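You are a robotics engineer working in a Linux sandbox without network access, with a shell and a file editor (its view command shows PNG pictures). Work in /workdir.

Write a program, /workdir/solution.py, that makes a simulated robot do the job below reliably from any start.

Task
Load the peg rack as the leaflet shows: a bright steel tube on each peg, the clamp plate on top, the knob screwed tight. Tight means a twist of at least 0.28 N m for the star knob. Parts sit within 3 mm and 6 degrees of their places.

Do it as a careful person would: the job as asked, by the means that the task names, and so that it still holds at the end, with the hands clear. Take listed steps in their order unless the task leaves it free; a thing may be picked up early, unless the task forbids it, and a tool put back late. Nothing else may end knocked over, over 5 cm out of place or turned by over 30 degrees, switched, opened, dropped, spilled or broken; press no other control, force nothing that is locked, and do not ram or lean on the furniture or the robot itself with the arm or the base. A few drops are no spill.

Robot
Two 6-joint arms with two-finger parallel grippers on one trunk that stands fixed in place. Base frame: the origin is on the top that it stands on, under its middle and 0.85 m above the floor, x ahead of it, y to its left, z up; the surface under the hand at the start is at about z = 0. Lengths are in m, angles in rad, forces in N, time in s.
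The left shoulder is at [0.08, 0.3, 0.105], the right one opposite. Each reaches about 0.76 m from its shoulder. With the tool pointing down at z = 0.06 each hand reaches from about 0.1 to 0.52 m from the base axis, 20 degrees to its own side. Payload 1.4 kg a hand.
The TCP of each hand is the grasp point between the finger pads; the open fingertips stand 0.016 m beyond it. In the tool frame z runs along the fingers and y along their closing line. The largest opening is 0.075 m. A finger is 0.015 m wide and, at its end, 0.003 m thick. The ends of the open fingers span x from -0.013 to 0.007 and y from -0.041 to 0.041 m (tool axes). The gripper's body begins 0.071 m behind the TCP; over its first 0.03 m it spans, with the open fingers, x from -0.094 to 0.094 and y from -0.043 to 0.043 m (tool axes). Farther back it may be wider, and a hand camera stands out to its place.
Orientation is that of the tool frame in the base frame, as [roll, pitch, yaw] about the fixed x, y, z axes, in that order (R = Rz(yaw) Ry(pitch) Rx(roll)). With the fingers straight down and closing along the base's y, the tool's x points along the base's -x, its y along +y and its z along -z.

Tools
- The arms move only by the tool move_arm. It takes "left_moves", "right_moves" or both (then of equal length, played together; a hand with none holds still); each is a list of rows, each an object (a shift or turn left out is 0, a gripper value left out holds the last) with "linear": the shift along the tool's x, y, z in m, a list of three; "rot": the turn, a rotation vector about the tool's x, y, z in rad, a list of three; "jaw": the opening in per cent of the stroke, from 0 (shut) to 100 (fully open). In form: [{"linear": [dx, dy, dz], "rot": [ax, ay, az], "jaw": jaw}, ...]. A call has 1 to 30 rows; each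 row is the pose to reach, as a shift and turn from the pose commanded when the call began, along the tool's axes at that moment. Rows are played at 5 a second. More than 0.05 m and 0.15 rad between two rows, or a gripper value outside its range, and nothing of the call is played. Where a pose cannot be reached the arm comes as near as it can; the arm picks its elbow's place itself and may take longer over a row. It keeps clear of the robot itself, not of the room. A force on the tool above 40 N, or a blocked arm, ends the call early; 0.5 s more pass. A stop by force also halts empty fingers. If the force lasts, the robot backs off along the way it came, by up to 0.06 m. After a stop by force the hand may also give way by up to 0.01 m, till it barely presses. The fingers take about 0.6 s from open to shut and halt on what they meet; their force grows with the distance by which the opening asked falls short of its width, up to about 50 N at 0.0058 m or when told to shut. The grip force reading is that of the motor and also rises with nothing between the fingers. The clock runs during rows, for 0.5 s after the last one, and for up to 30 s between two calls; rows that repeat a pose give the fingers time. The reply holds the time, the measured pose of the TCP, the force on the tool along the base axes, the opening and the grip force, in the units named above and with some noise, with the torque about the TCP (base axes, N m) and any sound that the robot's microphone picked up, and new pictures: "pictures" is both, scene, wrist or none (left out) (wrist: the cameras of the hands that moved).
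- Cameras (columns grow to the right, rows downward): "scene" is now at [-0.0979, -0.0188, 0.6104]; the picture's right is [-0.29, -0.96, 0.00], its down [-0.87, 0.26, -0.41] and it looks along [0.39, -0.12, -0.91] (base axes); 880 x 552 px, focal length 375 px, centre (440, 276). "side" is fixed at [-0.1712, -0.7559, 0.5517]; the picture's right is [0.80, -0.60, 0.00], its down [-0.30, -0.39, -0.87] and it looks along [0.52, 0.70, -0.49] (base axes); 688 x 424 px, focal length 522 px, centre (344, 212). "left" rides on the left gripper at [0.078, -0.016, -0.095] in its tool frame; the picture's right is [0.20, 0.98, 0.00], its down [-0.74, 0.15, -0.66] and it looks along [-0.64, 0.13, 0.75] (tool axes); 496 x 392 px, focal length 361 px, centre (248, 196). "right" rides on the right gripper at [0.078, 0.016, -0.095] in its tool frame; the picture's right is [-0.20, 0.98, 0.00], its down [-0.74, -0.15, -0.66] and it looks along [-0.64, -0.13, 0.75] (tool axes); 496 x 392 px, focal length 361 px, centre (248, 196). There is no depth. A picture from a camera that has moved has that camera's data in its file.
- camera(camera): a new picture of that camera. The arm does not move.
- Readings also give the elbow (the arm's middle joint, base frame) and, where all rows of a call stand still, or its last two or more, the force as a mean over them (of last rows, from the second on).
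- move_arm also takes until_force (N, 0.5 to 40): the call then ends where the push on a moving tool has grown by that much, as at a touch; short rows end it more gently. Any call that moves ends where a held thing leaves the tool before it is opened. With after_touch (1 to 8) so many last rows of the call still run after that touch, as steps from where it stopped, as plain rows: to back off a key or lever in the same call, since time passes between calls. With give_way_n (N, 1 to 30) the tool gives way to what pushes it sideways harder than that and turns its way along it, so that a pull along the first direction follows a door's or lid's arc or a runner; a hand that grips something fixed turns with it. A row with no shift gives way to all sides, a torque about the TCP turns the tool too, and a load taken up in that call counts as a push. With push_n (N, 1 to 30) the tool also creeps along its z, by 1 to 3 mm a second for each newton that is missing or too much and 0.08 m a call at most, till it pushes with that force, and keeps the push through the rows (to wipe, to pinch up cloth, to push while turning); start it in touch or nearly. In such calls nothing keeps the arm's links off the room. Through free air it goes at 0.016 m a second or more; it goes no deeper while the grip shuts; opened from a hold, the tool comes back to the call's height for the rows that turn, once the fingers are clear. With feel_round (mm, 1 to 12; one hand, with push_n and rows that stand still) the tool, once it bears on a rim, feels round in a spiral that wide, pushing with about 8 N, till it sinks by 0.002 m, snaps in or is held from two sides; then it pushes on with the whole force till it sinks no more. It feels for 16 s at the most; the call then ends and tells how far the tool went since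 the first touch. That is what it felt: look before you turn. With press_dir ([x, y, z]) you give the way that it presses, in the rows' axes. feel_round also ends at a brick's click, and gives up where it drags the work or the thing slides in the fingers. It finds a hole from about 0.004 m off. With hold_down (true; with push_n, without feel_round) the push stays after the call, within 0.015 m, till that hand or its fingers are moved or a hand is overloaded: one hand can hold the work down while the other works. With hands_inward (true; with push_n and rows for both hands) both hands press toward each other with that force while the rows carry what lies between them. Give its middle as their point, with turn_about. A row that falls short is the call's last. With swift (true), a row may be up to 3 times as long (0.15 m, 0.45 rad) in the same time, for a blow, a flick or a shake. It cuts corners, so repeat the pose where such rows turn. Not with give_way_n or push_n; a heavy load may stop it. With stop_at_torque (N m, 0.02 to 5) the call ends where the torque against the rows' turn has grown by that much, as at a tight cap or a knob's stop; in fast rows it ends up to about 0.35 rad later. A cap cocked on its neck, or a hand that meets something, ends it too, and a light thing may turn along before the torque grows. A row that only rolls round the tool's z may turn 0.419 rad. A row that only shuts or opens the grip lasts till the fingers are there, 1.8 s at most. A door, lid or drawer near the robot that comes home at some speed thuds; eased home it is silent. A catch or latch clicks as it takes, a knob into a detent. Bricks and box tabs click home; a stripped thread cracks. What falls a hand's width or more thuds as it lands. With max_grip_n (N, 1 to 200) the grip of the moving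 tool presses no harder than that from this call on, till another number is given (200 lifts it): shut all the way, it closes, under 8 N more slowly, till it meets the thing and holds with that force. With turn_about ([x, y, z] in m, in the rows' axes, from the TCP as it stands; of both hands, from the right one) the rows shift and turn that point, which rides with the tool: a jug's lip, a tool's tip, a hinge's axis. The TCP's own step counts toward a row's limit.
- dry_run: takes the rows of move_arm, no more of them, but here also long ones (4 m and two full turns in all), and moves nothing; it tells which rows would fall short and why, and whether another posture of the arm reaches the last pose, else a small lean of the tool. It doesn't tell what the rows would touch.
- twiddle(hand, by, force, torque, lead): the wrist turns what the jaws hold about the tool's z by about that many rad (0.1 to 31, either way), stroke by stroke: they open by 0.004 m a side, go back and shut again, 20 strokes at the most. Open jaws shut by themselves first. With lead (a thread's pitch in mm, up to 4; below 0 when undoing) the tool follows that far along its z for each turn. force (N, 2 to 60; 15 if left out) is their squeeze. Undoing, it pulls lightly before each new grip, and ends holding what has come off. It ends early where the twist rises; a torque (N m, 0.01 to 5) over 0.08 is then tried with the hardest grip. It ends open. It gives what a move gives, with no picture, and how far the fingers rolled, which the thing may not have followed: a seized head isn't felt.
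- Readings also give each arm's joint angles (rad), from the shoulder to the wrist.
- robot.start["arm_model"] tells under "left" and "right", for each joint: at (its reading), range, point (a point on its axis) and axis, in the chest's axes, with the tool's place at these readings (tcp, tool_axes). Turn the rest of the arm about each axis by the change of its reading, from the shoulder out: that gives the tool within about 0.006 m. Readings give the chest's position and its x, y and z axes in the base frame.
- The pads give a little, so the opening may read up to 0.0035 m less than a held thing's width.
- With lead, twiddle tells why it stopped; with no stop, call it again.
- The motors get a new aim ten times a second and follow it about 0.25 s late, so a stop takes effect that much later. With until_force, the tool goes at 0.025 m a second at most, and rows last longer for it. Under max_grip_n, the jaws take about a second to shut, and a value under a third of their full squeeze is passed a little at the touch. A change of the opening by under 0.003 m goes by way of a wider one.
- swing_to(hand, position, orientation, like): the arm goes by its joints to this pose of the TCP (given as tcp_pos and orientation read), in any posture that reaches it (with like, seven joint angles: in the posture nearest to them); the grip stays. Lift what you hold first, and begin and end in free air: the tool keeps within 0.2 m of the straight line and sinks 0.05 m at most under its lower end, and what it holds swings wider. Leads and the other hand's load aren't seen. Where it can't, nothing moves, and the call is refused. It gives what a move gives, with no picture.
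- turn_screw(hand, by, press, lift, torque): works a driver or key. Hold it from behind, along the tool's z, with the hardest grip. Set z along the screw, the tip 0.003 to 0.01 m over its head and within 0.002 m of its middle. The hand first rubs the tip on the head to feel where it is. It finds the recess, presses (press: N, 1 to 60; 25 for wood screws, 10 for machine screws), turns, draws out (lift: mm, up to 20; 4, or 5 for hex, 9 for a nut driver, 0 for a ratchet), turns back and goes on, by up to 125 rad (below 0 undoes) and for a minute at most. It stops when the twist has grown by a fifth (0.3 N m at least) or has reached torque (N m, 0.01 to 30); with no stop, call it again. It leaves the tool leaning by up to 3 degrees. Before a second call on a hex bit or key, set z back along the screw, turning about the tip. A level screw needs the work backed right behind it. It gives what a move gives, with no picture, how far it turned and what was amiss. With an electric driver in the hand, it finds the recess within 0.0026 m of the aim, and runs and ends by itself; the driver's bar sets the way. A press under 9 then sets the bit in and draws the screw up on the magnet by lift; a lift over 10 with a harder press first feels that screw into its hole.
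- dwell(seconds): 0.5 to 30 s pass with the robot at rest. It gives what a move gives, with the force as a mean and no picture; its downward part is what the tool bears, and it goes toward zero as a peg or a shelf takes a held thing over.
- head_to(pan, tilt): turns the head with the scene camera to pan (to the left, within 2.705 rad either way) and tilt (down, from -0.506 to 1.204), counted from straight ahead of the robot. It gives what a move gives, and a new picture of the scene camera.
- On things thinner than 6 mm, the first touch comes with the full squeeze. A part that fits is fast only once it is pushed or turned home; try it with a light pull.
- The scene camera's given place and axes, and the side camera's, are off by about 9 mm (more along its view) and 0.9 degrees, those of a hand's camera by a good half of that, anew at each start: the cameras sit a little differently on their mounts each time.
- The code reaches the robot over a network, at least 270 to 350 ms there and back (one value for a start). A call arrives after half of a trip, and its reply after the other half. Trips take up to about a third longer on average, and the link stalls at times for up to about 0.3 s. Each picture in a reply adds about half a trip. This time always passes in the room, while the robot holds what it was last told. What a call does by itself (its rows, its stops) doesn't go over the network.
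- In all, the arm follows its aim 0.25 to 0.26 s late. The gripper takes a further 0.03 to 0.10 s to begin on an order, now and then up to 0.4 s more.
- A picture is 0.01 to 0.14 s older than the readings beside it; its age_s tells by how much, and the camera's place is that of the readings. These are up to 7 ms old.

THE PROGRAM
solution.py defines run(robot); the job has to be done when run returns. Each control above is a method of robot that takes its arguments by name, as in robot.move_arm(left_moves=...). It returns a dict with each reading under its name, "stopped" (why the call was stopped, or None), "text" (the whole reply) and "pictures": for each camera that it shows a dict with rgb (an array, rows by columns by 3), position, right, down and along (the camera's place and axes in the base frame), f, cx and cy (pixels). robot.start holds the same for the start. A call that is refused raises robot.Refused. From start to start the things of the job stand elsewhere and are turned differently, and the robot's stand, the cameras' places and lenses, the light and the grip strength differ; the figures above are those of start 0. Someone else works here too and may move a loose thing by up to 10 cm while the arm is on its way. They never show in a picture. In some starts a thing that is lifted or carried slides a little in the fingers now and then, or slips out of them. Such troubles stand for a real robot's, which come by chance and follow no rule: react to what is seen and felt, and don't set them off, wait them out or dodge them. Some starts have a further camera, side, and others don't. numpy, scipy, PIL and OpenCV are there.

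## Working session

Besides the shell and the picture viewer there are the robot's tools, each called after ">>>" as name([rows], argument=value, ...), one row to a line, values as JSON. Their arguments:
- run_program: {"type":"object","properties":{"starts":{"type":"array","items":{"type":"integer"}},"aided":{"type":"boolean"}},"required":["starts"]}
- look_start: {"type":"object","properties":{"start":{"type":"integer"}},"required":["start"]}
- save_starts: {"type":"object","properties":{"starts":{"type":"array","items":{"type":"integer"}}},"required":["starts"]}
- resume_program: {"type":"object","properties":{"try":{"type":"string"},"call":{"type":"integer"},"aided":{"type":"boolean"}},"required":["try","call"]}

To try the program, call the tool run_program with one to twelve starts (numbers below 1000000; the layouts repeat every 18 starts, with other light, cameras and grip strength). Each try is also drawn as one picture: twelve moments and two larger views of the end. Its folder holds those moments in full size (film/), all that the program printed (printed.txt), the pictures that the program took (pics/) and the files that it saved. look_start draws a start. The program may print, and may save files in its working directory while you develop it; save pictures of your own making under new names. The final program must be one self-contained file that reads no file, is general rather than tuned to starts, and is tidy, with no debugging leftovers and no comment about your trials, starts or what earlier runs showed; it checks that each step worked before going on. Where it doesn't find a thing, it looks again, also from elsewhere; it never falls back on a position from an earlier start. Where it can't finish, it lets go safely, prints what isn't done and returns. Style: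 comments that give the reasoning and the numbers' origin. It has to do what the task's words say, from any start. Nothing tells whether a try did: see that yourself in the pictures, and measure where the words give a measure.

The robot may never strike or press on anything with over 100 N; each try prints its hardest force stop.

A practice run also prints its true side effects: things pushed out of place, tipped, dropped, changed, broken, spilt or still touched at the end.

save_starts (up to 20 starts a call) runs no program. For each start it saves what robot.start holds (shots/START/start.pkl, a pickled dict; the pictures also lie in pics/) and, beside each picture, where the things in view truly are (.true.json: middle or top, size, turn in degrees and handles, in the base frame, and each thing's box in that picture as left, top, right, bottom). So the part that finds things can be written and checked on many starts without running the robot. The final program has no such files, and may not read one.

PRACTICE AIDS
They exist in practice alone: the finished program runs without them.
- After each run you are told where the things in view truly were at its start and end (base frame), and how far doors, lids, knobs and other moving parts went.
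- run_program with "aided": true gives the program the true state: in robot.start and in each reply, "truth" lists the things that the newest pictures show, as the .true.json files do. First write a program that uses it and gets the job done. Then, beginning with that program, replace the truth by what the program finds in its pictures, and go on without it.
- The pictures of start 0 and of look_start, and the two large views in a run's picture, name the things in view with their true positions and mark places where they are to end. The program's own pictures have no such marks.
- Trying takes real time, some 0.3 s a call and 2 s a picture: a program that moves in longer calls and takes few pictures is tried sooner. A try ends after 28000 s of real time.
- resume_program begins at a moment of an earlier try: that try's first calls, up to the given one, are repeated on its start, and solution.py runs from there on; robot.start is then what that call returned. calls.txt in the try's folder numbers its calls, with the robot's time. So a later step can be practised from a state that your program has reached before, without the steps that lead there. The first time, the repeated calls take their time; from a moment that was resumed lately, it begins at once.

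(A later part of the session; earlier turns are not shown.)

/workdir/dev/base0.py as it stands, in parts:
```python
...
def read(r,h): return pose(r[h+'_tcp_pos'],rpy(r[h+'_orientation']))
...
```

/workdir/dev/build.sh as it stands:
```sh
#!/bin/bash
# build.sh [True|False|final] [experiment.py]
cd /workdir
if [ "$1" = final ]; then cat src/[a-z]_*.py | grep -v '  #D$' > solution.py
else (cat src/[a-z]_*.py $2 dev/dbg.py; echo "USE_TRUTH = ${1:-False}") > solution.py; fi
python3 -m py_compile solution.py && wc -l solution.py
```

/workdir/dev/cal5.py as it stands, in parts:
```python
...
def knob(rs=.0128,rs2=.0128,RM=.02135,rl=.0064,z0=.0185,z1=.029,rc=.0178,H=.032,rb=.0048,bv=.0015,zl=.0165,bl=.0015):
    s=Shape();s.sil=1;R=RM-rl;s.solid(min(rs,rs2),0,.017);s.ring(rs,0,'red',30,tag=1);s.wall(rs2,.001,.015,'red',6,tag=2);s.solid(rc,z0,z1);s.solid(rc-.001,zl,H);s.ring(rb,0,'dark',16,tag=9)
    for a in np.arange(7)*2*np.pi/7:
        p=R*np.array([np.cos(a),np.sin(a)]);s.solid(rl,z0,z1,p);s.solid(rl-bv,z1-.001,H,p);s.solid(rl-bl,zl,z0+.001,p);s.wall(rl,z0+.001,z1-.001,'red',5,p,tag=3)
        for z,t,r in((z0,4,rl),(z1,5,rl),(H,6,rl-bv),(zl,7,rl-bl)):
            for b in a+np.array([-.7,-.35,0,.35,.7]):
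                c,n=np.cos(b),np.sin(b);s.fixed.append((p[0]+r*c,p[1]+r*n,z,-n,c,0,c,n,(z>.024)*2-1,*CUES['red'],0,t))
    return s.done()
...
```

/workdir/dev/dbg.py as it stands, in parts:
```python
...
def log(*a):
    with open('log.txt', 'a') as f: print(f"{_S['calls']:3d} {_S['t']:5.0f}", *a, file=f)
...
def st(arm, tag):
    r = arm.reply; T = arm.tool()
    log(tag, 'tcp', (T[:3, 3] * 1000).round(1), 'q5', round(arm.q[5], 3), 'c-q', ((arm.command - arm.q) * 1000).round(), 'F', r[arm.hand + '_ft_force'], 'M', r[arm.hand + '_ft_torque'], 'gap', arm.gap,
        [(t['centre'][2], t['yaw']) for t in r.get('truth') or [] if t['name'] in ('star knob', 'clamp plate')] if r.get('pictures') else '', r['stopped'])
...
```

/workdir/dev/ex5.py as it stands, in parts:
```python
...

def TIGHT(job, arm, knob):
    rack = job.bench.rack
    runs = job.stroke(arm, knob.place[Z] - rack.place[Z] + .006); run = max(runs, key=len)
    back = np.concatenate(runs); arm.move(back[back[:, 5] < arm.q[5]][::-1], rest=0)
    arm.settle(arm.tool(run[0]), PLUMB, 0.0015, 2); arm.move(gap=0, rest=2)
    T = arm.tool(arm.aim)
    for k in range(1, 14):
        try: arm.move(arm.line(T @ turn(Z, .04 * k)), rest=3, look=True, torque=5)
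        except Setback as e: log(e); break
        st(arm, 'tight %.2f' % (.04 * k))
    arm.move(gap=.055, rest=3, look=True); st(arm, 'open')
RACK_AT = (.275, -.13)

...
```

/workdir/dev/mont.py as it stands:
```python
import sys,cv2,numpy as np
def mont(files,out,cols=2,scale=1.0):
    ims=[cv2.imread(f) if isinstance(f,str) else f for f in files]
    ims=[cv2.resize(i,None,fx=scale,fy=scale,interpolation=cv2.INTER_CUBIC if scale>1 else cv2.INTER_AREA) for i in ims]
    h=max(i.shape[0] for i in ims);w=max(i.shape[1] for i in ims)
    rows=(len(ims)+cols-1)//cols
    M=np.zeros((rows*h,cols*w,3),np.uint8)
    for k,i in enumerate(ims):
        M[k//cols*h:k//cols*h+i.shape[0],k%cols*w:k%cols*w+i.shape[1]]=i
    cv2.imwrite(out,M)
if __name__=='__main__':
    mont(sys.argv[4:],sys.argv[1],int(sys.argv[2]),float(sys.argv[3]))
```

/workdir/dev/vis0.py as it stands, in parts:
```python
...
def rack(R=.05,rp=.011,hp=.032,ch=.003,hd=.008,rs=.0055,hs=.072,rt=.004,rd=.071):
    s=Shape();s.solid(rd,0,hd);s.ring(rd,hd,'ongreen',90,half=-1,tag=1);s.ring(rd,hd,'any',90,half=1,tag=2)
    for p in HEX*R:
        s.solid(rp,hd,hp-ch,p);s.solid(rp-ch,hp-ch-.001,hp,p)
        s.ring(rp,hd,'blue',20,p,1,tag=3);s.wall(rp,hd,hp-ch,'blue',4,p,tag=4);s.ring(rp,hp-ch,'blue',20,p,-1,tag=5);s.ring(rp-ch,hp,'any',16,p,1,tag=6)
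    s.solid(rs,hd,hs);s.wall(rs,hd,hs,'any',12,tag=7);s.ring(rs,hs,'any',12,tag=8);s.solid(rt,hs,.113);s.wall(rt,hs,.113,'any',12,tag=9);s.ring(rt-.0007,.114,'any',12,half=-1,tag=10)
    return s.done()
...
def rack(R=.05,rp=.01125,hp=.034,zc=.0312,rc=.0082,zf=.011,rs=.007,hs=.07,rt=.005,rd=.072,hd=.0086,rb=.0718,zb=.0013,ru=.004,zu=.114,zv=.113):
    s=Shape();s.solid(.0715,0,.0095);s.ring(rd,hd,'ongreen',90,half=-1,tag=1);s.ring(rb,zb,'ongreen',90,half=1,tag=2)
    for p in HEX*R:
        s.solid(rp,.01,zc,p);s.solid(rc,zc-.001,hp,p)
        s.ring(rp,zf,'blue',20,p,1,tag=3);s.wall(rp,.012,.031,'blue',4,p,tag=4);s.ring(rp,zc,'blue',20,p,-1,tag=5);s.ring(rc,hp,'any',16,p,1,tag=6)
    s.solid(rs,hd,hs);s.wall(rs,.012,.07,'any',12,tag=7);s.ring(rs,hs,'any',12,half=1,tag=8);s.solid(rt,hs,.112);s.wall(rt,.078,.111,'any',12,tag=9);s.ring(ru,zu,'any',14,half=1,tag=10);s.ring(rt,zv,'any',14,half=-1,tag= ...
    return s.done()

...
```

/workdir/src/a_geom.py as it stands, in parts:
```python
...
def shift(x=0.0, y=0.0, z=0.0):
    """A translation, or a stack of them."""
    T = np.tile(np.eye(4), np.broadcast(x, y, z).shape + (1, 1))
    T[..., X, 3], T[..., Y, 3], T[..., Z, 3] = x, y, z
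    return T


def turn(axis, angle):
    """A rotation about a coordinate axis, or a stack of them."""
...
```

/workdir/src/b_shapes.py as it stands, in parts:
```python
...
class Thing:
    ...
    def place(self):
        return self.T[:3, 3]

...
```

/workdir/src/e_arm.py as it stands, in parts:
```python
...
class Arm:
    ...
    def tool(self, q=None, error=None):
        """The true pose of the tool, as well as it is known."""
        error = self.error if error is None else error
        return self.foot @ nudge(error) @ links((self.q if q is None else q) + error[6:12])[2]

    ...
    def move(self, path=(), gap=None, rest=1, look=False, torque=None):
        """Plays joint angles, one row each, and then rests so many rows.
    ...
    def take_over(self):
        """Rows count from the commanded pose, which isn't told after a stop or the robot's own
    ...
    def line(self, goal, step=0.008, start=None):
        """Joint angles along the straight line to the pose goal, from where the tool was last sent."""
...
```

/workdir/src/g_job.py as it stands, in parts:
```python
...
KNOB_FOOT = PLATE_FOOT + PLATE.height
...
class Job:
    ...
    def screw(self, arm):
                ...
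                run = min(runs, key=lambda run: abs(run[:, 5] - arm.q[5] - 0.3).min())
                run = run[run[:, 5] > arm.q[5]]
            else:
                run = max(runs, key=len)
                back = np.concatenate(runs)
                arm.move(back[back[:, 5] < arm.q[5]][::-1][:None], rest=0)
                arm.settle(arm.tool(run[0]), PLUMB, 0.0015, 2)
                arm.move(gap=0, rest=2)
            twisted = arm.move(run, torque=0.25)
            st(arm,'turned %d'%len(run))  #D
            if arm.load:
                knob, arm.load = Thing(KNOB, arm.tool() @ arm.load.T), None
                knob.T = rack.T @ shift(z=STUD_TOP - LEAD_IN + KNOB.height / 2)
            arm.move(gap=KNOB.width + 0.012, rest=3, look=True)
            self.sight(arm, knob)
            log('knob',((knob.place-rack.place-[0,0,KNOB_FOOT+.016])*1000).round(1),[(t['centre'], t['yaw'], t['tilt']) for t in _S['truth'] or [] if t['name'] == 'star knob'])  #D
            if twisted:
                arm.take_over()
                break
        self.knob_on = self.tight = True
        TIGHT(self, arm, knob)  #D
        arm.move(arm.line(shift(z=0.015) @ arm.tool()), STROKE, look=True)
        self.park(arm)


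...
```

View /workdir/start0/pics/000_scene.png

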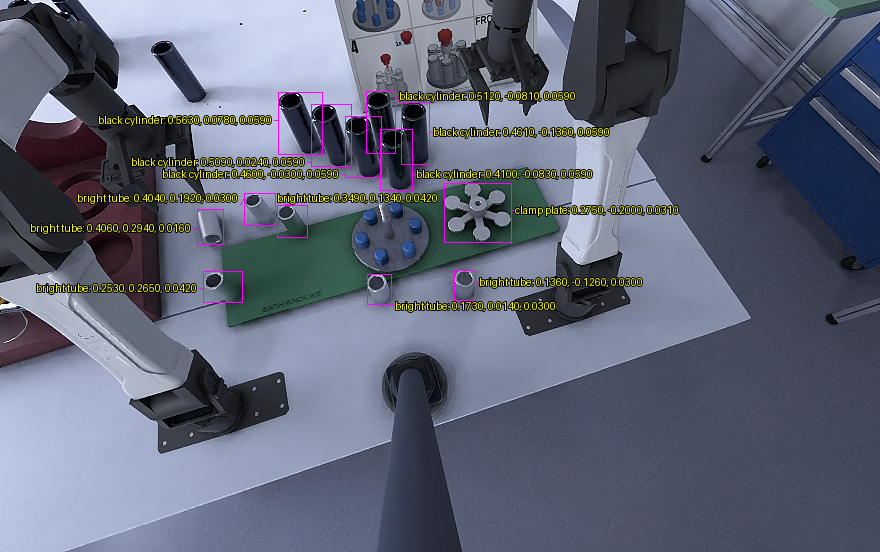

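```bash
cd /workdir && ls runs && dev/L 016_start12 0 330 | tail -45
```

```text
002_start9
003_start3
004_start4
004_start6
004_start7
004_start9
005_start4
005_start7
006_start4
006_start9
008_start12
009_start12
009_start6
009_start8
010_start12
011_start12
012_start12
013_start12
014_start12
015_start12
016_start12
 11 479 sight right x [ 11.8 -6.3 8.4 -56.4 -19.5 32.8] n [ 61 41 28 25 18 37 30 236] [0.87 0.77 0.61 0.62 0.9 0.9 0.61 0.9 ]
 13 492 sight right x [-3.9 2.5 -2.4 9. 30. 4.5] n [ 62 33 38 37 38 30 45 266] [0.91 0.69 0.68 0.69 0.79 0.62 0.87 0.97]
 14 495 sight right x [ 0. 0.5 -1.1 0.1 3. 3.1] n [ 71 45 44 35 19 40 37 267] [0.9 0.75 0.85 0.85 0.43 0.78 0.63 0.97]
 14 495 PLAN star knob right [ 0.239 -0.501 0.016] -> 0 [ 0.275 -0.13 0.135] (0.76, 0.48, 0.22, 0) [-0.64 -0.03 2.06 1.13 0.06 -1.74] [ 0.85 -0. 1.7 1.47 0.06 -1.8 ]
 15 503 again True [(0.93, array([-2.5, -4.8, 3.1]), array([-0., 0., 1.]))]
 15 503 replan (0.71, 0.33, 0.22, 0) [ 4. 1. 13. 0. -1. 5.]
 16 506 again True [(0.92, array([ 0.1, 0.5, -1.3]), array([ 0., -0., 1.]))]
 16 506 replan (0.89, 0.38, 0.22, 0) [ 0. 1. -0. -3. 1. -1.]
 19 513 grip 0.0405 55.9
 21 520 sight right x [ 0.2 0.2 0.8 -0.2 0.2 0.1 -1. 0.3 0.2 1.1 -1.3 18.5] n [ 9 25 2 31 3 0 15 134 33] [0.64 0.89 0.4 0.74 0.6 0. 0.65 0.83 0.89]
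 22 524 sight right x [ 0.1 0.6 1.2 -1.5 2.4 -0.8 0. 0. 0. 0.8 0.1 -0.8] n [ 5 28 2 22 5 0 14 133 30] [0.45 0.93 0.67 0.54 1. 0. 0.56 0.84 0.81]
 23 528 over [ 0.3 -0.4 -0.3]
 24 530 down -0.004 0.0018 [ 1.1 -1.6 -9.1] [4.3, 5.1, 8.1]
 26 539 turned 33 tcp [ 273.1 -128.7 143. ] q5 1.688 c-q [ 5. -13. 30. -30. -4. 17.] F [5.1, 3.8, 6.9] M [-0.57, 0.46, 0.09] gap 0.0405 None
 27 541 sight right x [ 0.6 0.2 0.7 -3.4 2.6 1.2 -0. 0.2 1. -3.7 -0.9 156.4] n [ 8 0 6 36 0 13 20 134 54] [0.73 0. 0.43 0.9 0. 0.87 0.57 0.91 0.86]
 27 541 knob [-0. 0.2 10. ] [([0.275, -0.13, 0.134], 163.0, 0)]
 33 562 sight right x [ 0.5 0.2 -0.4 1.4 -0.8 -0.7 -0.2 -0.5 -1. 2. -0.9 185.3] n [ 14 27 0 0 18 13 5 121 36] [0.93 0.63 0. 0. 0.39 0.76 0.56 0.86 0.56]
 33 562 knob [-0.3 -0.3 9. ] [([0.275, -0.13, 0.133], 19.0, 0)]
 38 574 tight 0.04 tcp [ 275. -129.8 140.4] q5 -1.723 c-q [ 6. 10. -7. -18. 10. 17.] F [-1.7, -4.6, 0.2] M [-0.14, 0.41, 0.08] gap 0.0405 [(0.091, 90.0), (0.133, 17.0)] None
 39 576 tight 0.08 tcp [ 275. -130.1 139.9] q5 -1.684 c-q [ 7. 9. -9. -18. 10. 19.] F [-1.1, -4.4, 0.4] M [-0.14, 0.4, 0.05] gap 0.0405 [(0.091, 90.0), (0.133, 15.0)] None
 40 578 tight 0.12 tcp [ 275. -129.5 140.4] q5 -1.653 c-q [ 5. 13. -11. -16. 10. 28.] F [-1.3, -3.4, 0.2] M [-0.4, 0.67, 0.09] gap 0.0405 [(0.091, 90.0), (0.133, 13.0)] None
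 41 580 tight 0.16 tcp [ 275. -129.6 140.4] q5 -1.611 c-q [ 6. 12. -10. -16. 10. 27.] F [-1.4, -3.1, 0.0] M [-0.37, 0.61, 0.09] gap 0.0405 [(0.091, 90.0), (0.133, 11.0)] None
 42 582 tight 0.20 tcp [ 275.2 -129.7 140.4] q5 -1.569 c-q [ 6. 12. -10. -16. 9. 25.] F [-2.3, -3.8, 0.1] M [-0.28, 0.57, 0.08] gap 0.0405 [(0.091, 90.0), (0.133, 9.0)] None
 43 584 tight 0.24 tcp [ 275. -129.7 139.8] q5 -1.522 c-q [ 5. 8. -8. -18. 9. 17.] F [-2.6, -5.9, 0.1] M [0.12, 0.35, 0.09] gap 0.0405 [(0.091, 90.0), (0.133, 6.0)] None
 44 586 tight 0.28 tcp [ 276.3 -130.7 140.3] q5 -1.491 c-q [ -3. 11. -10. -15. 9. 26.] F [-2.7, -2.1, 0.3] M [-0.27, 0.58, 0.11] gap 0.0405 [(0.091, 90.0), (0.133, 4.0)] None
 45 588 tight 0.32 tcp [ 275.9 -131.2 140.2] q5 -1.447 c-q [ -3. 11. -10. -17. 9. 21.] F [-2.8, -3.8, 0.0] M [-0.01, 0.54, 0.08] gap 0.0405 [(0.091, 90.0), (0.133, 2.0)] None
 46 590 tight 0.36 tcp [ 276. -131.1 140.2] q5 -1.407 c-q [ -4. 11. -10. -17. 7. 20.] F [-2.8, -4.4, -0.1] M [0.03, 0.53, 0.06] gap 0.0405 [(0.091, 90.0), (0.133, -1.0)] None
 47 592 tight 0.40 tcp [ 276.1 -130.7 140.2] q5 -1.379 c-q [ -5. 13. -13. -14. 7. 31.] F [-1.5, -1.9, -0.3] M [-0.44, 0.84, 0.06] gap 0.0405 [(0.091, 90.0), (0.133, -2.0)] None
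 48 594 tight 0.44 tcp [ 275.2 -131.1 140.1] q5 -1.34 c-q [ -7. 15. -15. 12. 7. 30.] F [-1.4, -1.6, -0.4] M [-0.29, 0.71, 0.05] gap 0.0405 [(0.091, 90.0), (0.133, -5.0)] None
 49 596 tight 0.48 tcp [ 275.6 -131.6 140. ] q5 -1.297 c-q [ -5. 12. -13. 10. 7. 25.] F [-2.3, -3.7, 0.0] M [-0.09, 0.5, 0.08] gap 0.0405 [(0.091, 90.0), (0.133, -7.0)] None
 50 598 tight 0.52 tcp [ 275.1 -131.9 140.3] q5 -1.258 c-q [ -6. 14. -13. 9. 5. 25.] F [-1.6, -3.4, -0.1] M [-0.03, 0.63, 0.03] gap 0.0405 [(0.091, 90.0), (0.133, -10.0)] None
 51 600 open tcp [ 274.3 -132.3 140.2] q5 -1.244 c-q [ -5. 12. -11. 6. 7. 11.] F [-4.1, -3.8, -3.2] M [0.08, 0.01, 0.04] gap 0.0551 [(0.091, 90.0), (0.133, -10.0)] None
 53 608 cpu 14
```

```bash
cd /workdir && python3 - <<'E'
import pickle
t=pickle.load(open('runs/016_start12/trail.pkl','rb'))
for i in range(24,36):
    n,kw,r=t[i]
    print(i+1,n,{k:(len(v) if isinstance(v,list) else v) for k,v in kw.items()},r['time_s'],r['right_joint angles'][-1],r['right_ft_force'],r['right_ft_torque'],r['stopped'])
print(t[31][2]['text'][:1500])
print(t[31][2].keys())
E
cat runs/016_start12/printed.txt | tail -20
```

```text
25 move_arm {'right_moves': 30, 'pictures': 'none', 'stop_at_torque': 0.25} 537.8 1.316 [5.6, 5.6, 9.3] [-0.87, 0.58, 0.07] None
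26 move_arm {'right_moves': 4, 'pictures': 'none', 'stop_at_torque': 0.25} 539.4 1.688 [5.1, 3.8, 6.9] [-0.57, 0.46, 0.09] None
27 move_arm {'right_moves': 3, 'pictures': 'wrist'} 541.1 1.698 [2.5, 2.1, 2.1] [-0.07, 0.04, 0.05] None
28 move_arm {'right_moves': 30, 'pictures': 'none'} 548.7 -1.36 [4.5, 2.8, 3.0] [-0.07, -0.02, -0.01] None
29 move_arm {'right_moves': 3, 'pictures': 'none'} 550.2 -1.738 [2.2, 5.0, 2.2] [-0.07, 0.02, -0.04] None
30 move_arm {'right_moves': 6, 'pictures': 'none'} 552.3 -1.759 [1.9, 5.1, 2.3] [0.04, 0.11, -0.05] None
31 move_arm {'right_moves': 2, 'pictures': 'none'} 553.8 -1.759 [2.2, 5.8, 3.9] [-0.35, 0.29, -0.11] None
32 move_arm {'right_moves': 30, 'pictures': 'none', 'stop_at_torque': 0.25} 560.2 0.511 [-0.9, -0.7, 0.9] [-0.01, -0.03, -0.08] stopped in row 24 (right hand): the torque grew by the amount asked; the commanded pose is now the measured one
33 move_arm {'right_moves': 3, 'pictures': 'wrist'} 561.9 0.499 [-0.1, -0.4, -0.4] [-0.01, -0.02, -0.03] None
34 swing_to {'hand': 'right', 'position': 3, 'orientation': 3} 563.7 0.499 [-0.2, 0.8, -0.1] [-0.02, 0.02, 0.0] None
35 move_arm {'right_moves': 22, 'pictures': 'none'} 569.0 -1.724 [2.3, 4.4, 1.9] [-0.04, 0.03, -0.05] None
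36 move_arm {'right_moves': 6, 'pictures': 'none'} 571.0 -1.759 [3.9, 4.2, 3.0] [-0.05, 0.07, 0.03] None
time_s: 560.2
left_tcp_pos: [0.3087, 0.301, 0.6126]
left_orientation: [-0.008, 0.997, -0.007]
left_ft_force: [-0.2, -0.6, 0.4]
left_ft_torque: [0.01, 0.0, 0.03]
left_finger_gap: 0.0753
left_gripper_force: 0.0
left_joint angles: [-0.009, -0.616, 0.0, 1.522, 0.091, 1.566, 0.009]
left_elbow: [-0.0722, 0.2996, 0.3197]
right_tcp_pos: [0.2809, -0.1311, 0.1426]
right_orientation: [-3.093, 0.012, -3.047]
right_ft_force: [-0.9, -0.7, 0.9]
right_ft_torque: [-0.01, -0.03, -0.08]
right_finger_gap: 0.0409
right_gripper_force: 55.9
right_joint angles: [0.604, 0.182, 0.0, 1.555, 1.419, 1.618, 0.511]
right_elbow: [0.1164, -0.262, 0.3644]
right joints allow a turn about the tool's z of: [1.571, -2.618]
chest position: [-0.0001, -0.0002, 0.1049]
chest axes: [[1.0, 0.0, 0.0], [0.0, 1.0, 0.0], [0.0, 0.0, 1.0]]
head pan, tilt: [-0.295, 1.052]
stopped in row 24 (right hand): the torque grew by the amount asked; the commanded pose is now the measured one
dict_keys(['stopped', 'text', 'time_s', 'left_tcp_pos', 'left_orientation', 'left_ft_force', 'left_ft_torque', 'left_finger_gap', 'left_gripper_force', 'left_joint angles', 'left_elbow', 'right_tcp_pos', 'right_orientation', 'right_ft_force', 'right_ft_torque', 'right_finger_gap', 'right_gripper_force', 'right_joint angles', 'right_elbow', "right joints allow a turn about the tool's z of", 'chest position', 'chest axes', 'head pan, tilt', 'stopped in row 24 (right hand)', 'truth'])
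setbacks: []
```

```bash
cd /workdir && python3 - <<'E'
import re
s=open('src/g_job.py').read()
s=s.replace("twisted = arm.move(run, torque=0.25)","twisted = arm.move(run, torque=0.4)\n            if twisted: TIGHT(self, arm, knob)  #D")
s=s.replace("        TIGHT(self, arm, knob)  #D\n        arm.move(arm.line(shift(z=0.015)","        arm.move(arm.line(shift(z=0.015)")
open('src/g_job.py','w').write(s)
s=open('dev/ex5.py').read()
a=s.index('def TIGHT'); b=s.index('RACK_AT = ')
s=s[:a]+'''def TIGHT(job, arm, knob):
    arm.aim = arm.command = arm.q; arm.offset = np.zeros(6)
    T = arm.tool()
    for k in range(0, 14):
        try: arm.move(arm.line(T @ turn(Z, .03 * k)), rest=3, look=True, torque=5)
        except Setback as e: log(e); break
        st(arm, 'tight %.2f' % (.03 * k))
    arm.move(gap=.055, rest=3, look=True); st(arm, 'open')
'''+s[b:]
open('dev/ex5.py','w').write(s)
E
dev/build.sh True dev/ex5.py
```

```text
1581 solution.py
```

>>> resume_program(try="013_start12", call=153, aided=true)

```text
start 12: the program ran to its end; ended at 679 s after 74 calls; force stops 0; side effects: none; picture: runs/017_start12/film.png
truly, at the start (base frame, m): bright tube middle [0.373, 0.038, 0.03], turned 58.0 degrees; bright tube middle [0.165, 0.02, 0.03], turned 149.0 degrees; bright tube middle [0.198, 0.227, 0.03], turned 161.0 degrees; bright tube middle [0.335, 0.224, 0.03], turned -168.0 degrees; bright tube middle [0.178, 0.136, 0.03], turned 38.0 degrees; bright tube middle [0.407, 0.097, 0.03], turned -102.0 degrees; clamp plate middle [0.216, -0.333, 0.031], turned 33.0 degrees; star knob middle [0.239, -0.501, 0.016], turned -69.0 degrees; black cylinder middle [0.461, -0.236, 0.059], turned 58.0 degrees; loose back film margin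 middle [0.423, 0.401, 0.169], turned to -0.0 degrees (shut -100.0, open 100.0); black cylinder middle [0.41, -0.183, 0.059], turned 21.0 degrees; black cylinder middle [0.512, -0.181, 0.059], turned 95.0 degrees; wooden dowel middle [0.323, 0.44, 0.049], turned -55.0 degrees; emergency stop button middle [0.287, 0.436, 0.145], slid to 0.0 (shut 0.0, open 0.005); black cylinder middle [0.46, -0.13, 0.059], turned -16.0 degrees; teach pendant middle [0.379, 0.522, 0.101], turned -90.0 degrees
truly, at the end (base frame, m): bright tube middle [0.231, -0.104, 0.052], turned 19.0 degrees; bright tube middle [0.275, -0.08, 0.052], turned 124.0 degrees; bright tube middle [0.231, -0.153, 0.052], turned 100.0 degrees; bright tube middle [0.317, -0.154, 0.052], turned 83.0 degrees; bright tube middle [0.318, -0.105, 0.052], turned -3.0 degrees; bright tube middle [0.275, -0.179, 0.052], turned -155.0 degrees; clamp plate middle [0.274, -0.129, 0.091], turned 89.0 degrees; star knob middle [0.275, -0.129, 0.131], turned 52.0 degrees
truly, parts that move: loose back film margin turns from -100 (shut) to 100 (open) degrees: -0 at the start, -0 to -0 on the way, -0 at the end; emergency stop button slides from 0 (shut) to 5 (open) mm: 0 at the start, 0 to 0 on the way, 0 at the end; loose front film margin turns from -100 (shut) to 100 (open) degrees: 0.1 at the start, 0.1 to 0.1 on the way, 0.1 at the end
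setbacks: []
```

```bash
cd /workdir && dev/L 017_start12 1 230 | grep -v sight | tail -45; grep -i -E "stopped|heard|sound" runs/017_start12/calls.txt | head
```

```text
 14 494 PLAN star knob right [ 0.239 -0.501 0.016] -> 0 [ 0.275 -0.13 0.135] (0.76, 0.48, 0.21, 0) [-0.64 0. 2.02 1.13 0.06 -1.56] [ 0.85 0.03 1.67 1.47 0.05 -1.62]
 15 502 again True [(0.93, array([-2.9, -3.2, 2.4]), array([ 0., -0., 1.]))]
 15 502 replan (0.71, 0.35, 0.21, 0) [ 3. 1. 14. -2. 2. -4.]
 16 505 again True [(0.92, array([-0.4, 0.4, -1. ]), array([-0., -0., 1.]))]
 16 505 replan (0.89, 0.4, 0.21, 0) [ 1. 1. 0. -4. 1. 3.]
 19 512 grip 0.0407 56.3
 25 532 over [-0.2 0.3 -0.4]
 26 534 down -0.004 0.0018 [ 0.7 -2.1 -9.1] [3.4, 5.6, 7.6]
 28 543 turned 32 tcp [ 272.4 -127.7 143.1] q5 1.682 c-q [ 5. -11. 28. -27. 8. 22.] F [3.6, 1.6, 6.0] M [-0.25, 0.14, 0.11] gap 0.0407 None
 29 544 knob [0. 0.3 9.9] [([0.275, -0.13, 0.134], 172.0, 0)]
 35 567 turned 33 tcp [ 275.7 -131.2 142. ] q5 1.682 c-q [ 9. -15. 15. -8. 8. 29.] F [3.6, -0.7, 0.3] M [0.6, -0.29, 0.1] gap 0.0401 None
 36 569 knob [0.1 0.6 9.3] [([0.275, -0.13, 0.133], -44.0, 0)]
 42 591 turned 33 tcp [ 275.4 -130.9 140.3] q5 1.679 c-q [ 9. -15. 10. -2. -14. 31.] F [4.9, -1.8, 0.6] M [0.61, -0.45, 0.14] gap 0.0409 None
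 43 593 knob [0.1 0.6 8.5] [([0.275, -0.13, 0.132], 102.0, 0)]
 49 614 turned 33 tcp [ 275.9 -132.5 139.8] q5 1.67 c-q [ 12. -15. 11. -3. -17. 37.] F [3.6, -1.1, 0.8] M [0.45, -0.7, 0.12] gap 0.0405 None
 50 616 knob [0.1 0.7 7.7] [([0.275, -0.13, 0.131], -113.0, 0)]
 56 642 tight 0.00 tcp [ 277.1 -132.2 139.3] q5 1.03 c-q [ 5. -13. 13. -10. 8. 21.] F [4.1, 1.4, 2.8] M [0.03, 0.1, -0.09] gap 0.0402 [(0.091, 90.0), (0.131, 70.0)] None
 57 643 tight 0.03 tcp [ 277.7 -133.4 138.9] q5 1.035 c-q [ -6. -17. 16. -10. 8. 44.] F [3.5, 1.7, 1.9] M [0.16, 0.0, 0.13] gap 0.0402 [(0.091, 90.0), (0.131, 70.0)] None
 58 645 tight 0.06 tcp [ 278. -132.8 139.1] q5 1.051 c-q [ -8. -21. 21. -11. 8. 56.] F [3.0, 1.4, 3.4] M [0.66, -0.21, 0.13] gap 0.0402 [(0.091, 90.0), (0.131, 70.0)] None
 59 647 tight 0.09 tcp [ 278. -133.3 139.1] q5 1.086 c-q [ -6. -19. 19. -11. 8. 49.] F [2.9, 0.5, 1.5] M [0.47, -0.13, 0.07] gap 0.0402 [(0.091, 90.0), (0.131, 67.0)] None
 60 649 tight 0.12 tcp [ 278.4 -133.6 138.5] q5 1.107 c-q [ -6. -23. 21. -12. 6. 56.] F [3.3, 1.3, 2.3] M [0.74, -0.29, 0.11] gap 0.0402 [(0.091, 90.0), (0.131, 66.0)] None
 61 651 tight 0.15 tcp [ 277.9 -133.1 139.2] q5 1.138 c-q [ -7. -21. 21. -12. 8. 53.] F [3.9, 1.9, 2.9] M [0.39, -0.12, 0.12] gap 0.0402 [(0.091, 90.0), (0.131, 64.0)] None
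 62 652 tight 0.18 tcp [ 277.8 -133.1 138.7] q5 1.159 c-q [ -8. -25. 24. -14. 6. 61.] F [2.6, 0.5, 1.3] M [0.62, -0.3, 0.11] gap 0.0402 [(0.091, 90.0), (0.131, 63.0)] None
 63 654 tight 0.21 tcp [ 278.1 -133.2 138.9] q5 1.192 c-q [ -6. -23. 22. -13. 8. 56.] F [2.7, 1.4, 1.2] M [0.48, -0.21, 0.09] gap 0.0402 [(0.091, 90.0), (0.131, 61.0)] None
 64 656 tight 0.24 tcp [ 278.1 -133.3 139. ] q5 1.22 c-q [ -5. -23. 22. -13. 8. 57.] F [2.6, 1.9, 2.8] M [0.4, -0.26, 0.09] gap 0.0402 [(0.091, 90.0), (0.131, 59.0)] None
 65 658 tight 0.27 tcp [ 277.9 -133.3 138.9] q5 1.248 c-q [ -6. -22. 20. -11. 8. 57.] F [3.5, 2.6, 1.9] M [0.37, -0.19, 0.12] gap 0.0402 [(0.091, 90.0), (0.131, 58.0)] None
 66 660 tight 0.30 tcp [ 277.8 -133.2 138.6] q5 1.285 c-q [ -7. -19. 16. -9. 6. 49.] F [2.4, 1.1, 0.5] M [0.72, -0.42, 0.07] gap 0.0402 [(0.091, 90.0), (0.131, 56.0)] None
 67 662 tight 0.33 tcp [ 277.7 -133. 139. ] q5 1.306 c-q [ -8. -19. 19. -9. 6. 57.] F [2.7, 0.1, 0.8] M [0.77, -0.46, 0.15] gap 0.0401 [(0.091, 90.0), (0.131, 55.0)] None
 68 663 tight 0.36 tcp [ 277.8 -133.5 139. ] q5 1.328 c-q [ -7. -22. 22. -12. 5. 64.] F [1.3, -1.2, 0.0] M [0.88, -0.58, 0.12] gap 0.0401 [(0.091, 89.0), (0.131, 53.0)] None
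 69 665 tight 0.39 tcp [ 278.1 -133.4 138.8] q5 1.36 c-q [ -5. -19. 18. -7. 6. 62.] F [2.9, 0.4, 0.4] M [0.67, -0.44, 0.12] gap 0.0401 [(0.091, 89.0), (0.131, 52.0)] None
 70 667 open tcp [ 279.1 -132.9 138.6] q5 1.388 c-q [ -7. -19. 18. -7. 1. 34.] F [3.2, 2.9, 2.1] M [0.07, 0.04, 0.04] gap 0.0553 [(0.091, 89.0), (0.131, 52.0)] None
 70 667 turned 33 tcp [ 279.1 -132.9 138.6] q5 1.388 c-q [ -7. -19. 18. -7. 1. 34.] F [3.2, 2.9, 2.1] M [0.07, 0.04, 0.04] gap 0.0553 [(0.091, 89.0), (0.131, 52.0)] None
 71 669 knob [-0.2 0.5 6.7] [([0.275, -0.129, 0.131], 52.0, 0)]
 74 679 cpu 16
```

```bash
cd /workdir && python3 - <<'E'
s=open('src/g_job.py').read()
s=s.replace("twisted = arm.move(run, torque=0.4)\n            if twisted: TIGHT(self, arm, knob)  #D",
"""twisted = False
            if stroke == 0 or knob.place[Z] - rack.place[Z] - KNOB_FOOT - 0.016 > 0.004:
                arm.move(run)
            else:
                for q in run:
                    arm.move([q], rest=1, look=True)
                    st(arm,'step')  #D
                    if arm.command[5] - arm.q[5] > 0.4:
                        twisted = True
                        break""")
s=s.replace("""            if twisted:
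                arm.take_over()
                break""","""            if twisted:
                break""")
open('src/g_job.py','w').write(s)
E
dev/build.sh True dev/ex5.py
```

```text
1588 solution.py
```

>>> resume_program(try="013_start12", call=153, aided=true)

```text
start 12: the program ran to its end; ended at 893 s after 191 calls; force stops 0; side effects: none; picture: runs/018_start12/film.png
truly, at the start (base frame, m): bright tube middle [0.373, 0.038, 0.03], turned 58.0 degrees; bright tube middle [0.165, 0.02, 0.03], turned 149.0 degrees; bright tube middle [0.198, 0.227, 0.03], turned 161.0 degrees; bright tube middle [0.335, 0.224, 0.03], turned -168.0 degrees; bright tube middle [0.178, 0.136, 0.03], turned 38.0 degrees; bright tube middle [0.407, 0.097, 0.03], turned -102.0 degrees; clamp plate middle [0.216, -0.333, 0.031], turned 33.0 degrees; star knob middle [0.239, -0.501, 0.016], turned -69.0 degrees; black cylinder middle [0.461, -0.236, 0.059], turned 58.0 degrees; loose back film margin middle [0.423, 0.401, 0.169], turned to -0.0 degrees (shut -100.0, open 100.0); black cylinder middle [0.41, -0.183, 0.059], turned 21.0 degrees; black cylinder middle [0.512, -0.181, 0.059], turned 95.0 degrees; wooden dowel middle [0.323, 0.44, 0.049], turned -55.0 degrees; emergency stop button middle [0.287, 0.436, 0.145], slid to 0.0 (shut 0.0, open 0.005); black cylinder middle [0.46, -0.13, 0.059], turned -16.0 degrees; teach pendant middle [0.379, 0.522, 0.101], turned -90.0 degrees
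truly, at the end (base frame, m): bright tube middle [0.317, -0.144, 0.052], turned -151.0 degrees; bright tube middle [0.278, -0.175, 0.052], turned -46.0 degrees; bright tube middle [0.309, -0.095, 0.052], turned -71.0 degrees; bright tube middle [0.223, -0.109, 0.052], turned -87.0 degrees; bright tube middle [0.231, -0.158, 0.052], turned -173.0 degrees; bright tube middle [0.261, -0.078, 0.052], turned 35.0 degrees; clamp plate middle [0.27, -0.127, 0.091], turned -81.0 degrees; star knob middle [0.269, -0.126, 0.126], turned -180.0 degrees; peg rack middle [0.269, -0.126, 0.069], turned 99.0 degrees; green kit board middle [0.275, -0.13, 0.006], turned -90.0 degrees; black cylinder middle [0.41, -0.183, 0.059], turned 21.0 degrees; black cylinder middle [0.46, -0.13, 0.059], turned -16.0 degrees; black cylinder middle [0.461, -0.236, 0.059], turned 58.0 degrees; black cylinder middle [0.509, -0.076, 0.059], turned -53.0 degrees; black cylinder middle [0.512, -0.181, 0.059], turned 95.0 degrees; black cylinder middle [0.563, -0.022, 0.059], turned -90.0 degrees
truly, parts that move: loose back film margin turns from -100 (shut) to 100 (open) degrees: -0 at the start, -0 to -0 on the way, -0 at the end; emergency stop button slides from 0 (shut) to 5 (open) mm: 0 at the start, 0 to 0 on the way, 0 at the end; loose front film margin turns from -100 (shut) to 100 (open) degrees: 0.1 at the start, 0.1 to 0.1 on the way, 0.1 at the end
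b.round()
                         ~~~~~~~~~^^
  File "solution.py", line 1422, in round
    self.screw(arm)
    ~~~~~~~~~~^^^^^
  File "solution.py", line 1473, in screw
    self.sight(arm, knob)
    ~~~~~~~~~~^^^^^^^^^^^
  File "solution.py", line 1189, in sight
    raise Setback(f"the {arm.hand} camera does not make out the rack")
<run_path>.Setback: the right camera does not make out the rack

setbacks: []
```

```bash
cd /workdir && dev/L 018_start12 1 230 | grep -v sight | grep -E 'knob \[|step' | sed 's/(0.091, //' > /tmp/o.txt; grep 'knob \[' /tmp/o.txt; grep -c step /tmp/o.txt; grep step /tmp/o.txt | tail -48 | cut -c1-175
```

```text
 28 544 knob [ 0.1 0.4 10.3] [([0.275, -0.13, 0.134], 164.0, 0)]
 35 567 knob [0.2 0.5 9.4] [([0.275, -0.13, 0.133], -51.0, 0)]
 42 591 knob [0.1 0.6 8.5] [([0.275, -0.13, 0.132], 94.0, 0)]
 49 614 knob [-0. 0.7 7.5] [([0.275, -0.13, 0.131], -121.0, 0)]
 56 638 knob [-0. 0.7 6.6] [([0.275, -0.13, 0.131], 24.0, 0)]
 63 661 knob [-0. 0.6 5.7] [([0.275, -0.13, 0.13], 168.0, 0)]
 70 684 knob [0.1 0.6 4.7] [([0.275, -0.13, 0.129], -46.0, 0)]
 77 708 knob [0.2 0.7 3.9] [([0.275, -0.13, 0.128], 99.0, 0)]
115 770 knob [0.2 0.8 2.9] [([0.274, -0.129, 0.127], -118.0, 0)]
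153 832 knob [-0. 0.8 2.2] [([0.274, -0.128, 0.126], 29.0, 0)]
99
138 810 step tcp [ 278.1 -130. 133.9] q5 0.131 c-q [ -3. -21. 17. -5. 15. 33.] F [5.6, 2.5, 3.0] M [0.67, 0.29, 0.12] gap 0.0408 [89.0), (0.126, 124.0)] None
139 811 step tcp [ 277.9 -130.4 133.8] q5 0.237 c-q [ -2. -21. 15. -5. 15. 31.] F [6.7, 2.8, 2.8] M [0.31, 0.53, 0.1] gap 0.0408 [89.0), (0.126, 117.0)] None
140 813 step tcp [ 278.2 -130.4 134.1] q5 0.339 c-q [ -1. -22. 18. -7. 15. 33.] F [5.3, 1.3, 1.2] M [0.88, 0.0, 0.15] gap 0.0408 [89.0), (0.126, 111.0)] None
141 814 step tcp [ 278.1 -131.2 133.8] q5 0.445 c-q [ -0. -20. 14. -4. 13. 32.] F [4.6, 0.7, 1.9] M [0.65, 0.17, 0.1] gap 0.0408 [89.0), (0.126, 104.0)] None
142 815 step tcp [ 278.5 -131. 133.7] q5 0.546 c-q [ -1. -22. 16. -4. 13. 37.] F [4.1, 0.1, 1.1] M [0.99, -0.13, 0.1] gap 0.0408 [89.0), (0.126, 97.0)] None
143 817 step tcp [ 277.8 -131.5 133.9] q5 0.653 c-q [ -0. -18. 12. -3. 13. 37.] F [3.6, -0.2, 0.7] M [0.88, -0.08, 0.13] gap 0.0408 [89.0), (0.126, 90.0)] None
144 818 step tcp [ 277.7 -131.8 133.4] q5 0.757 c-q [ -1. -20. 12. -3. 11. 40.] F [4.7, -0.3, 1.5] M [0.95, -0.17, 0.11] gap 0.0408 [89.0), (0.126, 83.0)] None
145 820 step tcp [ 277.5 -131.8 133.7] q5 0.862 c-q [ -1. -21. 15. -5. 11. 44.] F [2.8, -0.6, 0.8] M [1.07, -0.29, 0.13] gap 0.0408 [89.0), (0.126, 77.0)] None
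146 821 step tcp [ 277.6 -131.7 133.7] q5 0.974 c-q [ -1. -18. 12. -2. 10. 42.] F [3.4, -0.7, -0.3] M [1.1, -0.34, 0.12] gap 0.0408 [89.0), (0.126, 70.0)] None
147 823 step tcp [ 277.6 -131.8 134. ] q5 1.084 c-q [ -0. -16. 11. -0. 10. 43.] F [2.9, -0.7, 0.1] M [1.03, -0.4, 0.1] gap 0.0408 [89.0), (0.126, 63.0)] None
148 824 step tcp [ 277.4 -132.1 133.9] q5 1.199 c-q [ -0. -16. 10. -1. 8. 41.] F [2.2, -0.8, -0.2] M [0.96, -0.43, 0.1] gap 0.0408 [89.0), (0.126, 56.0)] None
149 826 step tcp [ 276.6 -132.5 133.1] q5 1.318 c-q [ -2. -14. 6. 0. 4. 38.] F [2.5, 0.0, 1.7] M [0.91, -0.47, 0.11] gap 0.0406 [89.0), (0.126, 49.0)] None
150 827 step tcp [ 276.7 -132.6 133.2] q5 1.433 c-q [ -3. -15. 7. -1. 1. 40.] F [2.3, -0.2, -0.7] M [0.86, -0.61, 0.14] gap 0.0406 [89.0), (0.126, 43.0)] None
151 828 step tcp [ 276.8 -132.4 133.5] q5 1.55 c-q [ -4. -18. 12. -4. -1. 42.] F [1.7, -0.7, 0.3] M [0.73, -0.81, 0.12] gap 0.0406 [89.0), (0.126, 36.0)] None
152 830 step tcp [ 275.9 -132.1 133.7] q5 1.681 c-q [ 7. -13. 8. -3. -3. 32.] F [3.2, -1.4, 0.3] M [0.66, -0.52, 0.11] gap 0.0406 [89.0), (0.126, 29.0)] None
158 846 step tcp [ 276.1 -128.6 133.8] q5 -1.737 c-q [ 5. -19. 14. -3. 12. 5.] F [5.9, 4.8, 3.4] M [-0.41, 0.52, -0.03] gap 0.0407 [89.0), (0.126, 29.0)] None
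159 847 step tcp [ 275.6 -128.1 133.6] q5 -1.641 c-q [ 1. 14. -16. -4. 9. 31.] F [-2.0, -3.9, -1.1] M [-0.1, 0.21, 0.11] gap 0.0407 [89.0), (0.126, 23.0)] None
160 848 step tcp [ 275.2 -128.7 133.6] q5 -1.532 c-q [ 1. 15. -17. 20. 9. 42.] F [-1.1, -5.2, -0.7] M [0.01, 0.28, 0.27] gap 0.0407 [89.0), (0.126, 17.0)] None
161 850 step tcp [ 276.5 -130. 133.6] q5 -1.421 c-q [-10. 14. -17. 19. 5. 48.] F [-3.5, -5.5, 0.0] M [0.36, -0.04, 0.43] gap 0.0407 [89.0), (0.126, 11.0)] None
162 851 step tcp [ 276.7 -129.9 133.9] q5 -1.332 c-q [-11. 19. -22. 20. 5. 75.] F [-3.3, -5.3, -1.3] M [0.33, 0.13, 0.63] gap 0.0407 [89.0), (0.126, 6.0)] None
163 853 step tcp [ 276.7 -129.3 133.6] q5 -1.232 c-q [-16. 19. -23. 21. 3. 88.] F [-4.2, -4.8, 0.3] M [0.31, -0.17, 0.82] gap 0.0407 [87.0), (0.126, 0.0)] None
164 854 step tcp [ 276.7 -128.1 133.7] q5 -1.133 c-q [-21. 18. -21. 21. 3. 101.] F [-4.6, -3.4, 1.0] M [-0.02, -0.05, 0.88] gap 0.0407 [84.0), (0.126, -6.0)] None
165 856 step tcp [ 276.5 -127.3 133.8] q5 -1.023 c-q [-23. 15. -17. 18. 5. 101.] F [-3.8, -4.2, 0.0] M [0.01, 0.16, 0.86] gap 0.0407 [79.0), (0.126, -13.0)] None
166 857 step tcp [ 276.9 -127.9 133.8] q5 -0.915 c-q [-23. 15. -18. 20. 5. 102.] F [-4.6, -4.5, 0.4] M [0.01, 0.03, 0.87] gap 0.0407 [73.0), (0.126, -19.0)] None
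167 858 step tcp [ 276.8 -128.5 133.5] q5 -0.869 c-q [-20. 14. -17. 18. 7. 95.] F [-5.1, -3.7, 0.8] M [0.01, -0.07, 0.86] gap 0.0407 [70.0), (0.126, -22.0)] None
168 860 step tcp [ 277.2 -129. 133.5] q5 -0.768 c-q [-20. 13. -16. 18. 7. 102.] F [-5.1, -2.5, 0.0] M [0.0, -0.04, 0.87] gap 0.0407 [65.0), (0.126, -29.0)] None
169 861 step tcp [ 277. -130.1 133.8] q5 -0.661 c-q [-18. 16. -18. 18. 7. 101.] F [-3.8, -3.5, 0.4] M [0.06, 0.05, 0.86] gap 0.0407 [58.0), (0.126, -36.0)] None
170 863 step tcp [ 276.5 -130.8 133.5] q5 -0.557 c-q [-19. 15. -19. 17. 7. 102.] F [-4.0, -3.3, -0.3] M [0.03, 0.05, 0.88] gap 0.041 [52.0), (0.126, -42.0)] None
171 864 step tcp [ 276.3 -130.5 133.5] q5 -0.447 c-q [-20. 10. -13. 14. 7. 97.] F [-5.4, -4.4, -0.5] M [0.02, 0.03, 0.84] gap 0.041 [45.0), (0.126, -49.0)] None
172 866 step tcp [ 277.1 -131. 133.6] q5 -0.346 c-q [-17. 9. -12. 15. 7. 101.] F [-4.9, -2.9, 0.2] M [0.03, 0.05, 0.86] gap 0.041 [39.0), (0.126, -56.0)] None
173 867 step tcp [ 275.6 -131.9 133.4] q5 -0.239 c-q [-18. 9. -13. 12. 7. 98.] F [-4.4, -3.4, -0.8] M [0.17, 0.04, 0.81] gap 0.041 [32.0), (0.126, -63.0)] None
174 868 step tcp [ 275.2 -131.7 133.5] q5 -0.134 c-q [-19. 8. -12. 11. 9. 96.] F [-5.6, -3.9, 0.2] M [0.28, 0.04, 0.81] gap 0.041 [25.0), (0.126, -70.0)] None
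175 870 step tcp [ 274.4 -131.4 133.5] q5 -0.014 c-q [-19. 6. -9. 9. 9. 80.] F [-5.4, -2.9, -0.1] M [0.23, 0.05, 0.74] gap 0.041 [18.0), (0.126, -77.0)] None
176 871 step tcp [ 275.4 -131.3 133.1] q5 0.077 c-q [-18. -23. 15. -13. 10. 93.] F [3.6, 3.9, 1.9] M [0.05, 0.17, 0.84] gap 0.041 [12.0), (0.126, -83.0)] None
177 873 step tcp [ 275.7 -131.5 133. ] q5 0.176 c-q [-16. -25. 18. -13. 12. 98.] F [5.5, 5.2, 3.4] M [-0.02, 0.3, 0.85] gap 0.041 [6.0), (0.126, -90.0)] None
178 874 step tcp [ 275.1 -132.4 133. ] q5 0.283 c-q [-13. -23. 15. -12. 14. 95.] F [4.0, 4.1, 2.8] M [0.12, 0.14, 0.83] gap 0.041 [-1.0), (0.126, -97.0)] None
179 876 step tcp [ 274.7 -131.9 133.3] q5 0.391 c-q [-14. -22. 16. -11. 15. 92.] F [4.2, 3.4, 1.9] M [-0.02, 0.23, 0.81] gap 0.041 [-8.0), (0.126, -104.0)] None
180 877 step tcp [ 275.3 -130.6 132.8] q5 0.494 c-q [-16. -30. 22. -11. 15. 95.] F [5.4, 4.2, 3.0] M [0.07, 0.29, 0.88] gap 0.041 [-14.0), (0.126, -111.0)] None
181 878 step tcp [ 274.7 -131. 133.1] q5 0.599 c-q [-16. -25. 18. -8. 15. 96.] F [4.2, 3.3, 1.5] M [0.14, 0.04, 0.87] gap 0.041 [-21.0), (0.126, -117.0)] None
182 880 step tcp [ 273.6 -131.1 133. ] q5 0.707 c-q [-16. -22. 15. -7. 15. 96.] F [4.3, 3.6, 2.4] M [0.19, 0.02, 0.79] gap 0.041 [-27.0), (0.126, -124.0)] None
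183 881 step tcp [ 274.3 -131.3 133. ] q5 0.815 c-q [-14. -22. 14. -3. 13. 97.] F [4.6, 3.9, 2.4] M [0.17, -0.01, 0.83] gap 0.041 [-34.0), (0.126, -131.0)] None
184 883 step tcp [ 273.6 -131.4 132.8] q5 0.922 c-q [-14. -22. 14. -4. 13. 100.] F [3.8, 3.2, 1.3] M [0.13, 0.0, 0.82] gap 0.041 [-41.0), (0.126, -138.0)] None
185 884 step tcp [ 273.4 -131.1 133.3] q5 1.037 c-q [-14. -19. 13. -2. 13. 96.] F [4.1, 2.4, 1.6] M [0.25, -0.04, 0.8] gap 0.041 [-48.0), (0.126, -145.0)] None
186 886 step tcp [ 272.8 -129.7 132.6] q5 1.152 c-q [-18. -23. 14. -2. 13. 94.] F [4.8, 5.5, 3.6] M [-0.1, 0.25, 0.86] gap 0.041 [-54.0), (0.126, -152.0)] None
187 887 step tcp [ 273.1 -130.8 132.9] q5 1.265 c-q [-14. -21. 13. -2. 11. 96.] F [4.3, 3.6, 1.9] M [0.08, -0.01, 0.86] gap 0.041 [-61.0), (0.126, -159.0)] None
188 888 step tcp [ 273.6 -130.1 133.1] q5 1.386 c-q [-13. -22. 15. -1. 10. 93.] F [4.7, 3.8, 2.5] M [0.05, 0.1, 0.87] gap 0.041 [-68.0), (0.126, -166.0)] None
189 890 step tcp [ 273.4 -130.9 132.6] q5 1.51 c-q [-12. -21. 12. -1. 6. 88.] F [4.6, 2.6, 2.0] M [0.06, 0.24, 0.82] gap 0.041 [-75.0), (0.126, -173.0)] None
190 891 step tcp [ 272.4 -130.5 133.1] q5 1.623 c-q [ 0. -20. 13. -3. 6. 96.] F [3.9, 1.0, 0.6] M [0.21, -0.19, 0.77] gap 0.041 [-81.0), (0.126, -179.0)] None
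```

```bash
cd /workdir && ls runs/018_start12/*.jpg | head -30; ls runs/018_start12/pics | tail -3; rm -f v/m.png; python3 dev/mont.py v/m.png 2 0.8 runs/018_start12/d015_again.jpg runs/018_start12/d016_again.jpg runs/018_start12/d077_sight.jpg runs/018_start12/d153_sight.jpg
```

```text
runs/018_start12/d011_sight.jpg
runs/018_start12/d013_sight.jpg
runs/018_start12/d014_sight.jpg
runs/018_start12/d015_again.jpg
runs/018_start12/d017_again.jpg
runs/018_start12/d022_sight.jpg
runs/018_start12/d023_sight.jpg
runs/018_start12/d028_sight.jpg
runs/018_start12/d035_sight.jpg
runs/018_start12/d042_sight.jpg
runs/018_start12/d049_sight.jpg
runs/018_start12/d056_sight.jpg
runs/018_start12/d063_sight.jpg
runs/018_start12/d070_sight.jpg
runs/018_start12/d077_sight.jpg
runs/018_start12/d115_sight.jpg
runs/018_start12/d153_sight.jpg
runs/018_start12/d191_sight.jpg
394_right.png
395_right.json
395_right.png[ WARN:0@0.042] global loadsave.cpp:275 findDecoder imread_('runs/018_start12/d016_again.jpg'): can't open/read file: check file path/integrity
Traceback (most recent call last):
  File "/workdir/dev/mont.py", line 12, in <module>
    mont(sys.argv[4:],sys.argv[1],int(sys.argv[2]),float(sys.argv[3]))
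    ~~~~^^^^^^^^^^^^^^^^^^^^^^^^^^^^^^^^^^^^^^^^^^^^^^^^^^^^^^^^^^^^^^
  File "/workdir/dev/mont.py", line 4, in mont
    ims=[cv2.resize(i,None,fx=scale,fy=scale,interpolation=cv2.INTER_CUBIC if scale>1 else cv2.INTER_AREA) for i in ims]
         ~~~~~~~~~~^^^^^^^^^^^^^^^^^^^^^^^^^^^^^^^^^^^^^^^^^^^^^^^^^^^^^^^^^^^^^^^^^^^^^^^^^^^^^^^^^^^^^^^
cv2.error: OpenCV(4.12.0) /io/opencv/modules/imgproc/src/resize.cpp:4208: error: (-215:Assertion failed) !ssize.empty() in function 'resize'
```

View /workdir/v/m.png

```text
The path /workdir/v/m.png does not exist. Please provide a valid path.
```

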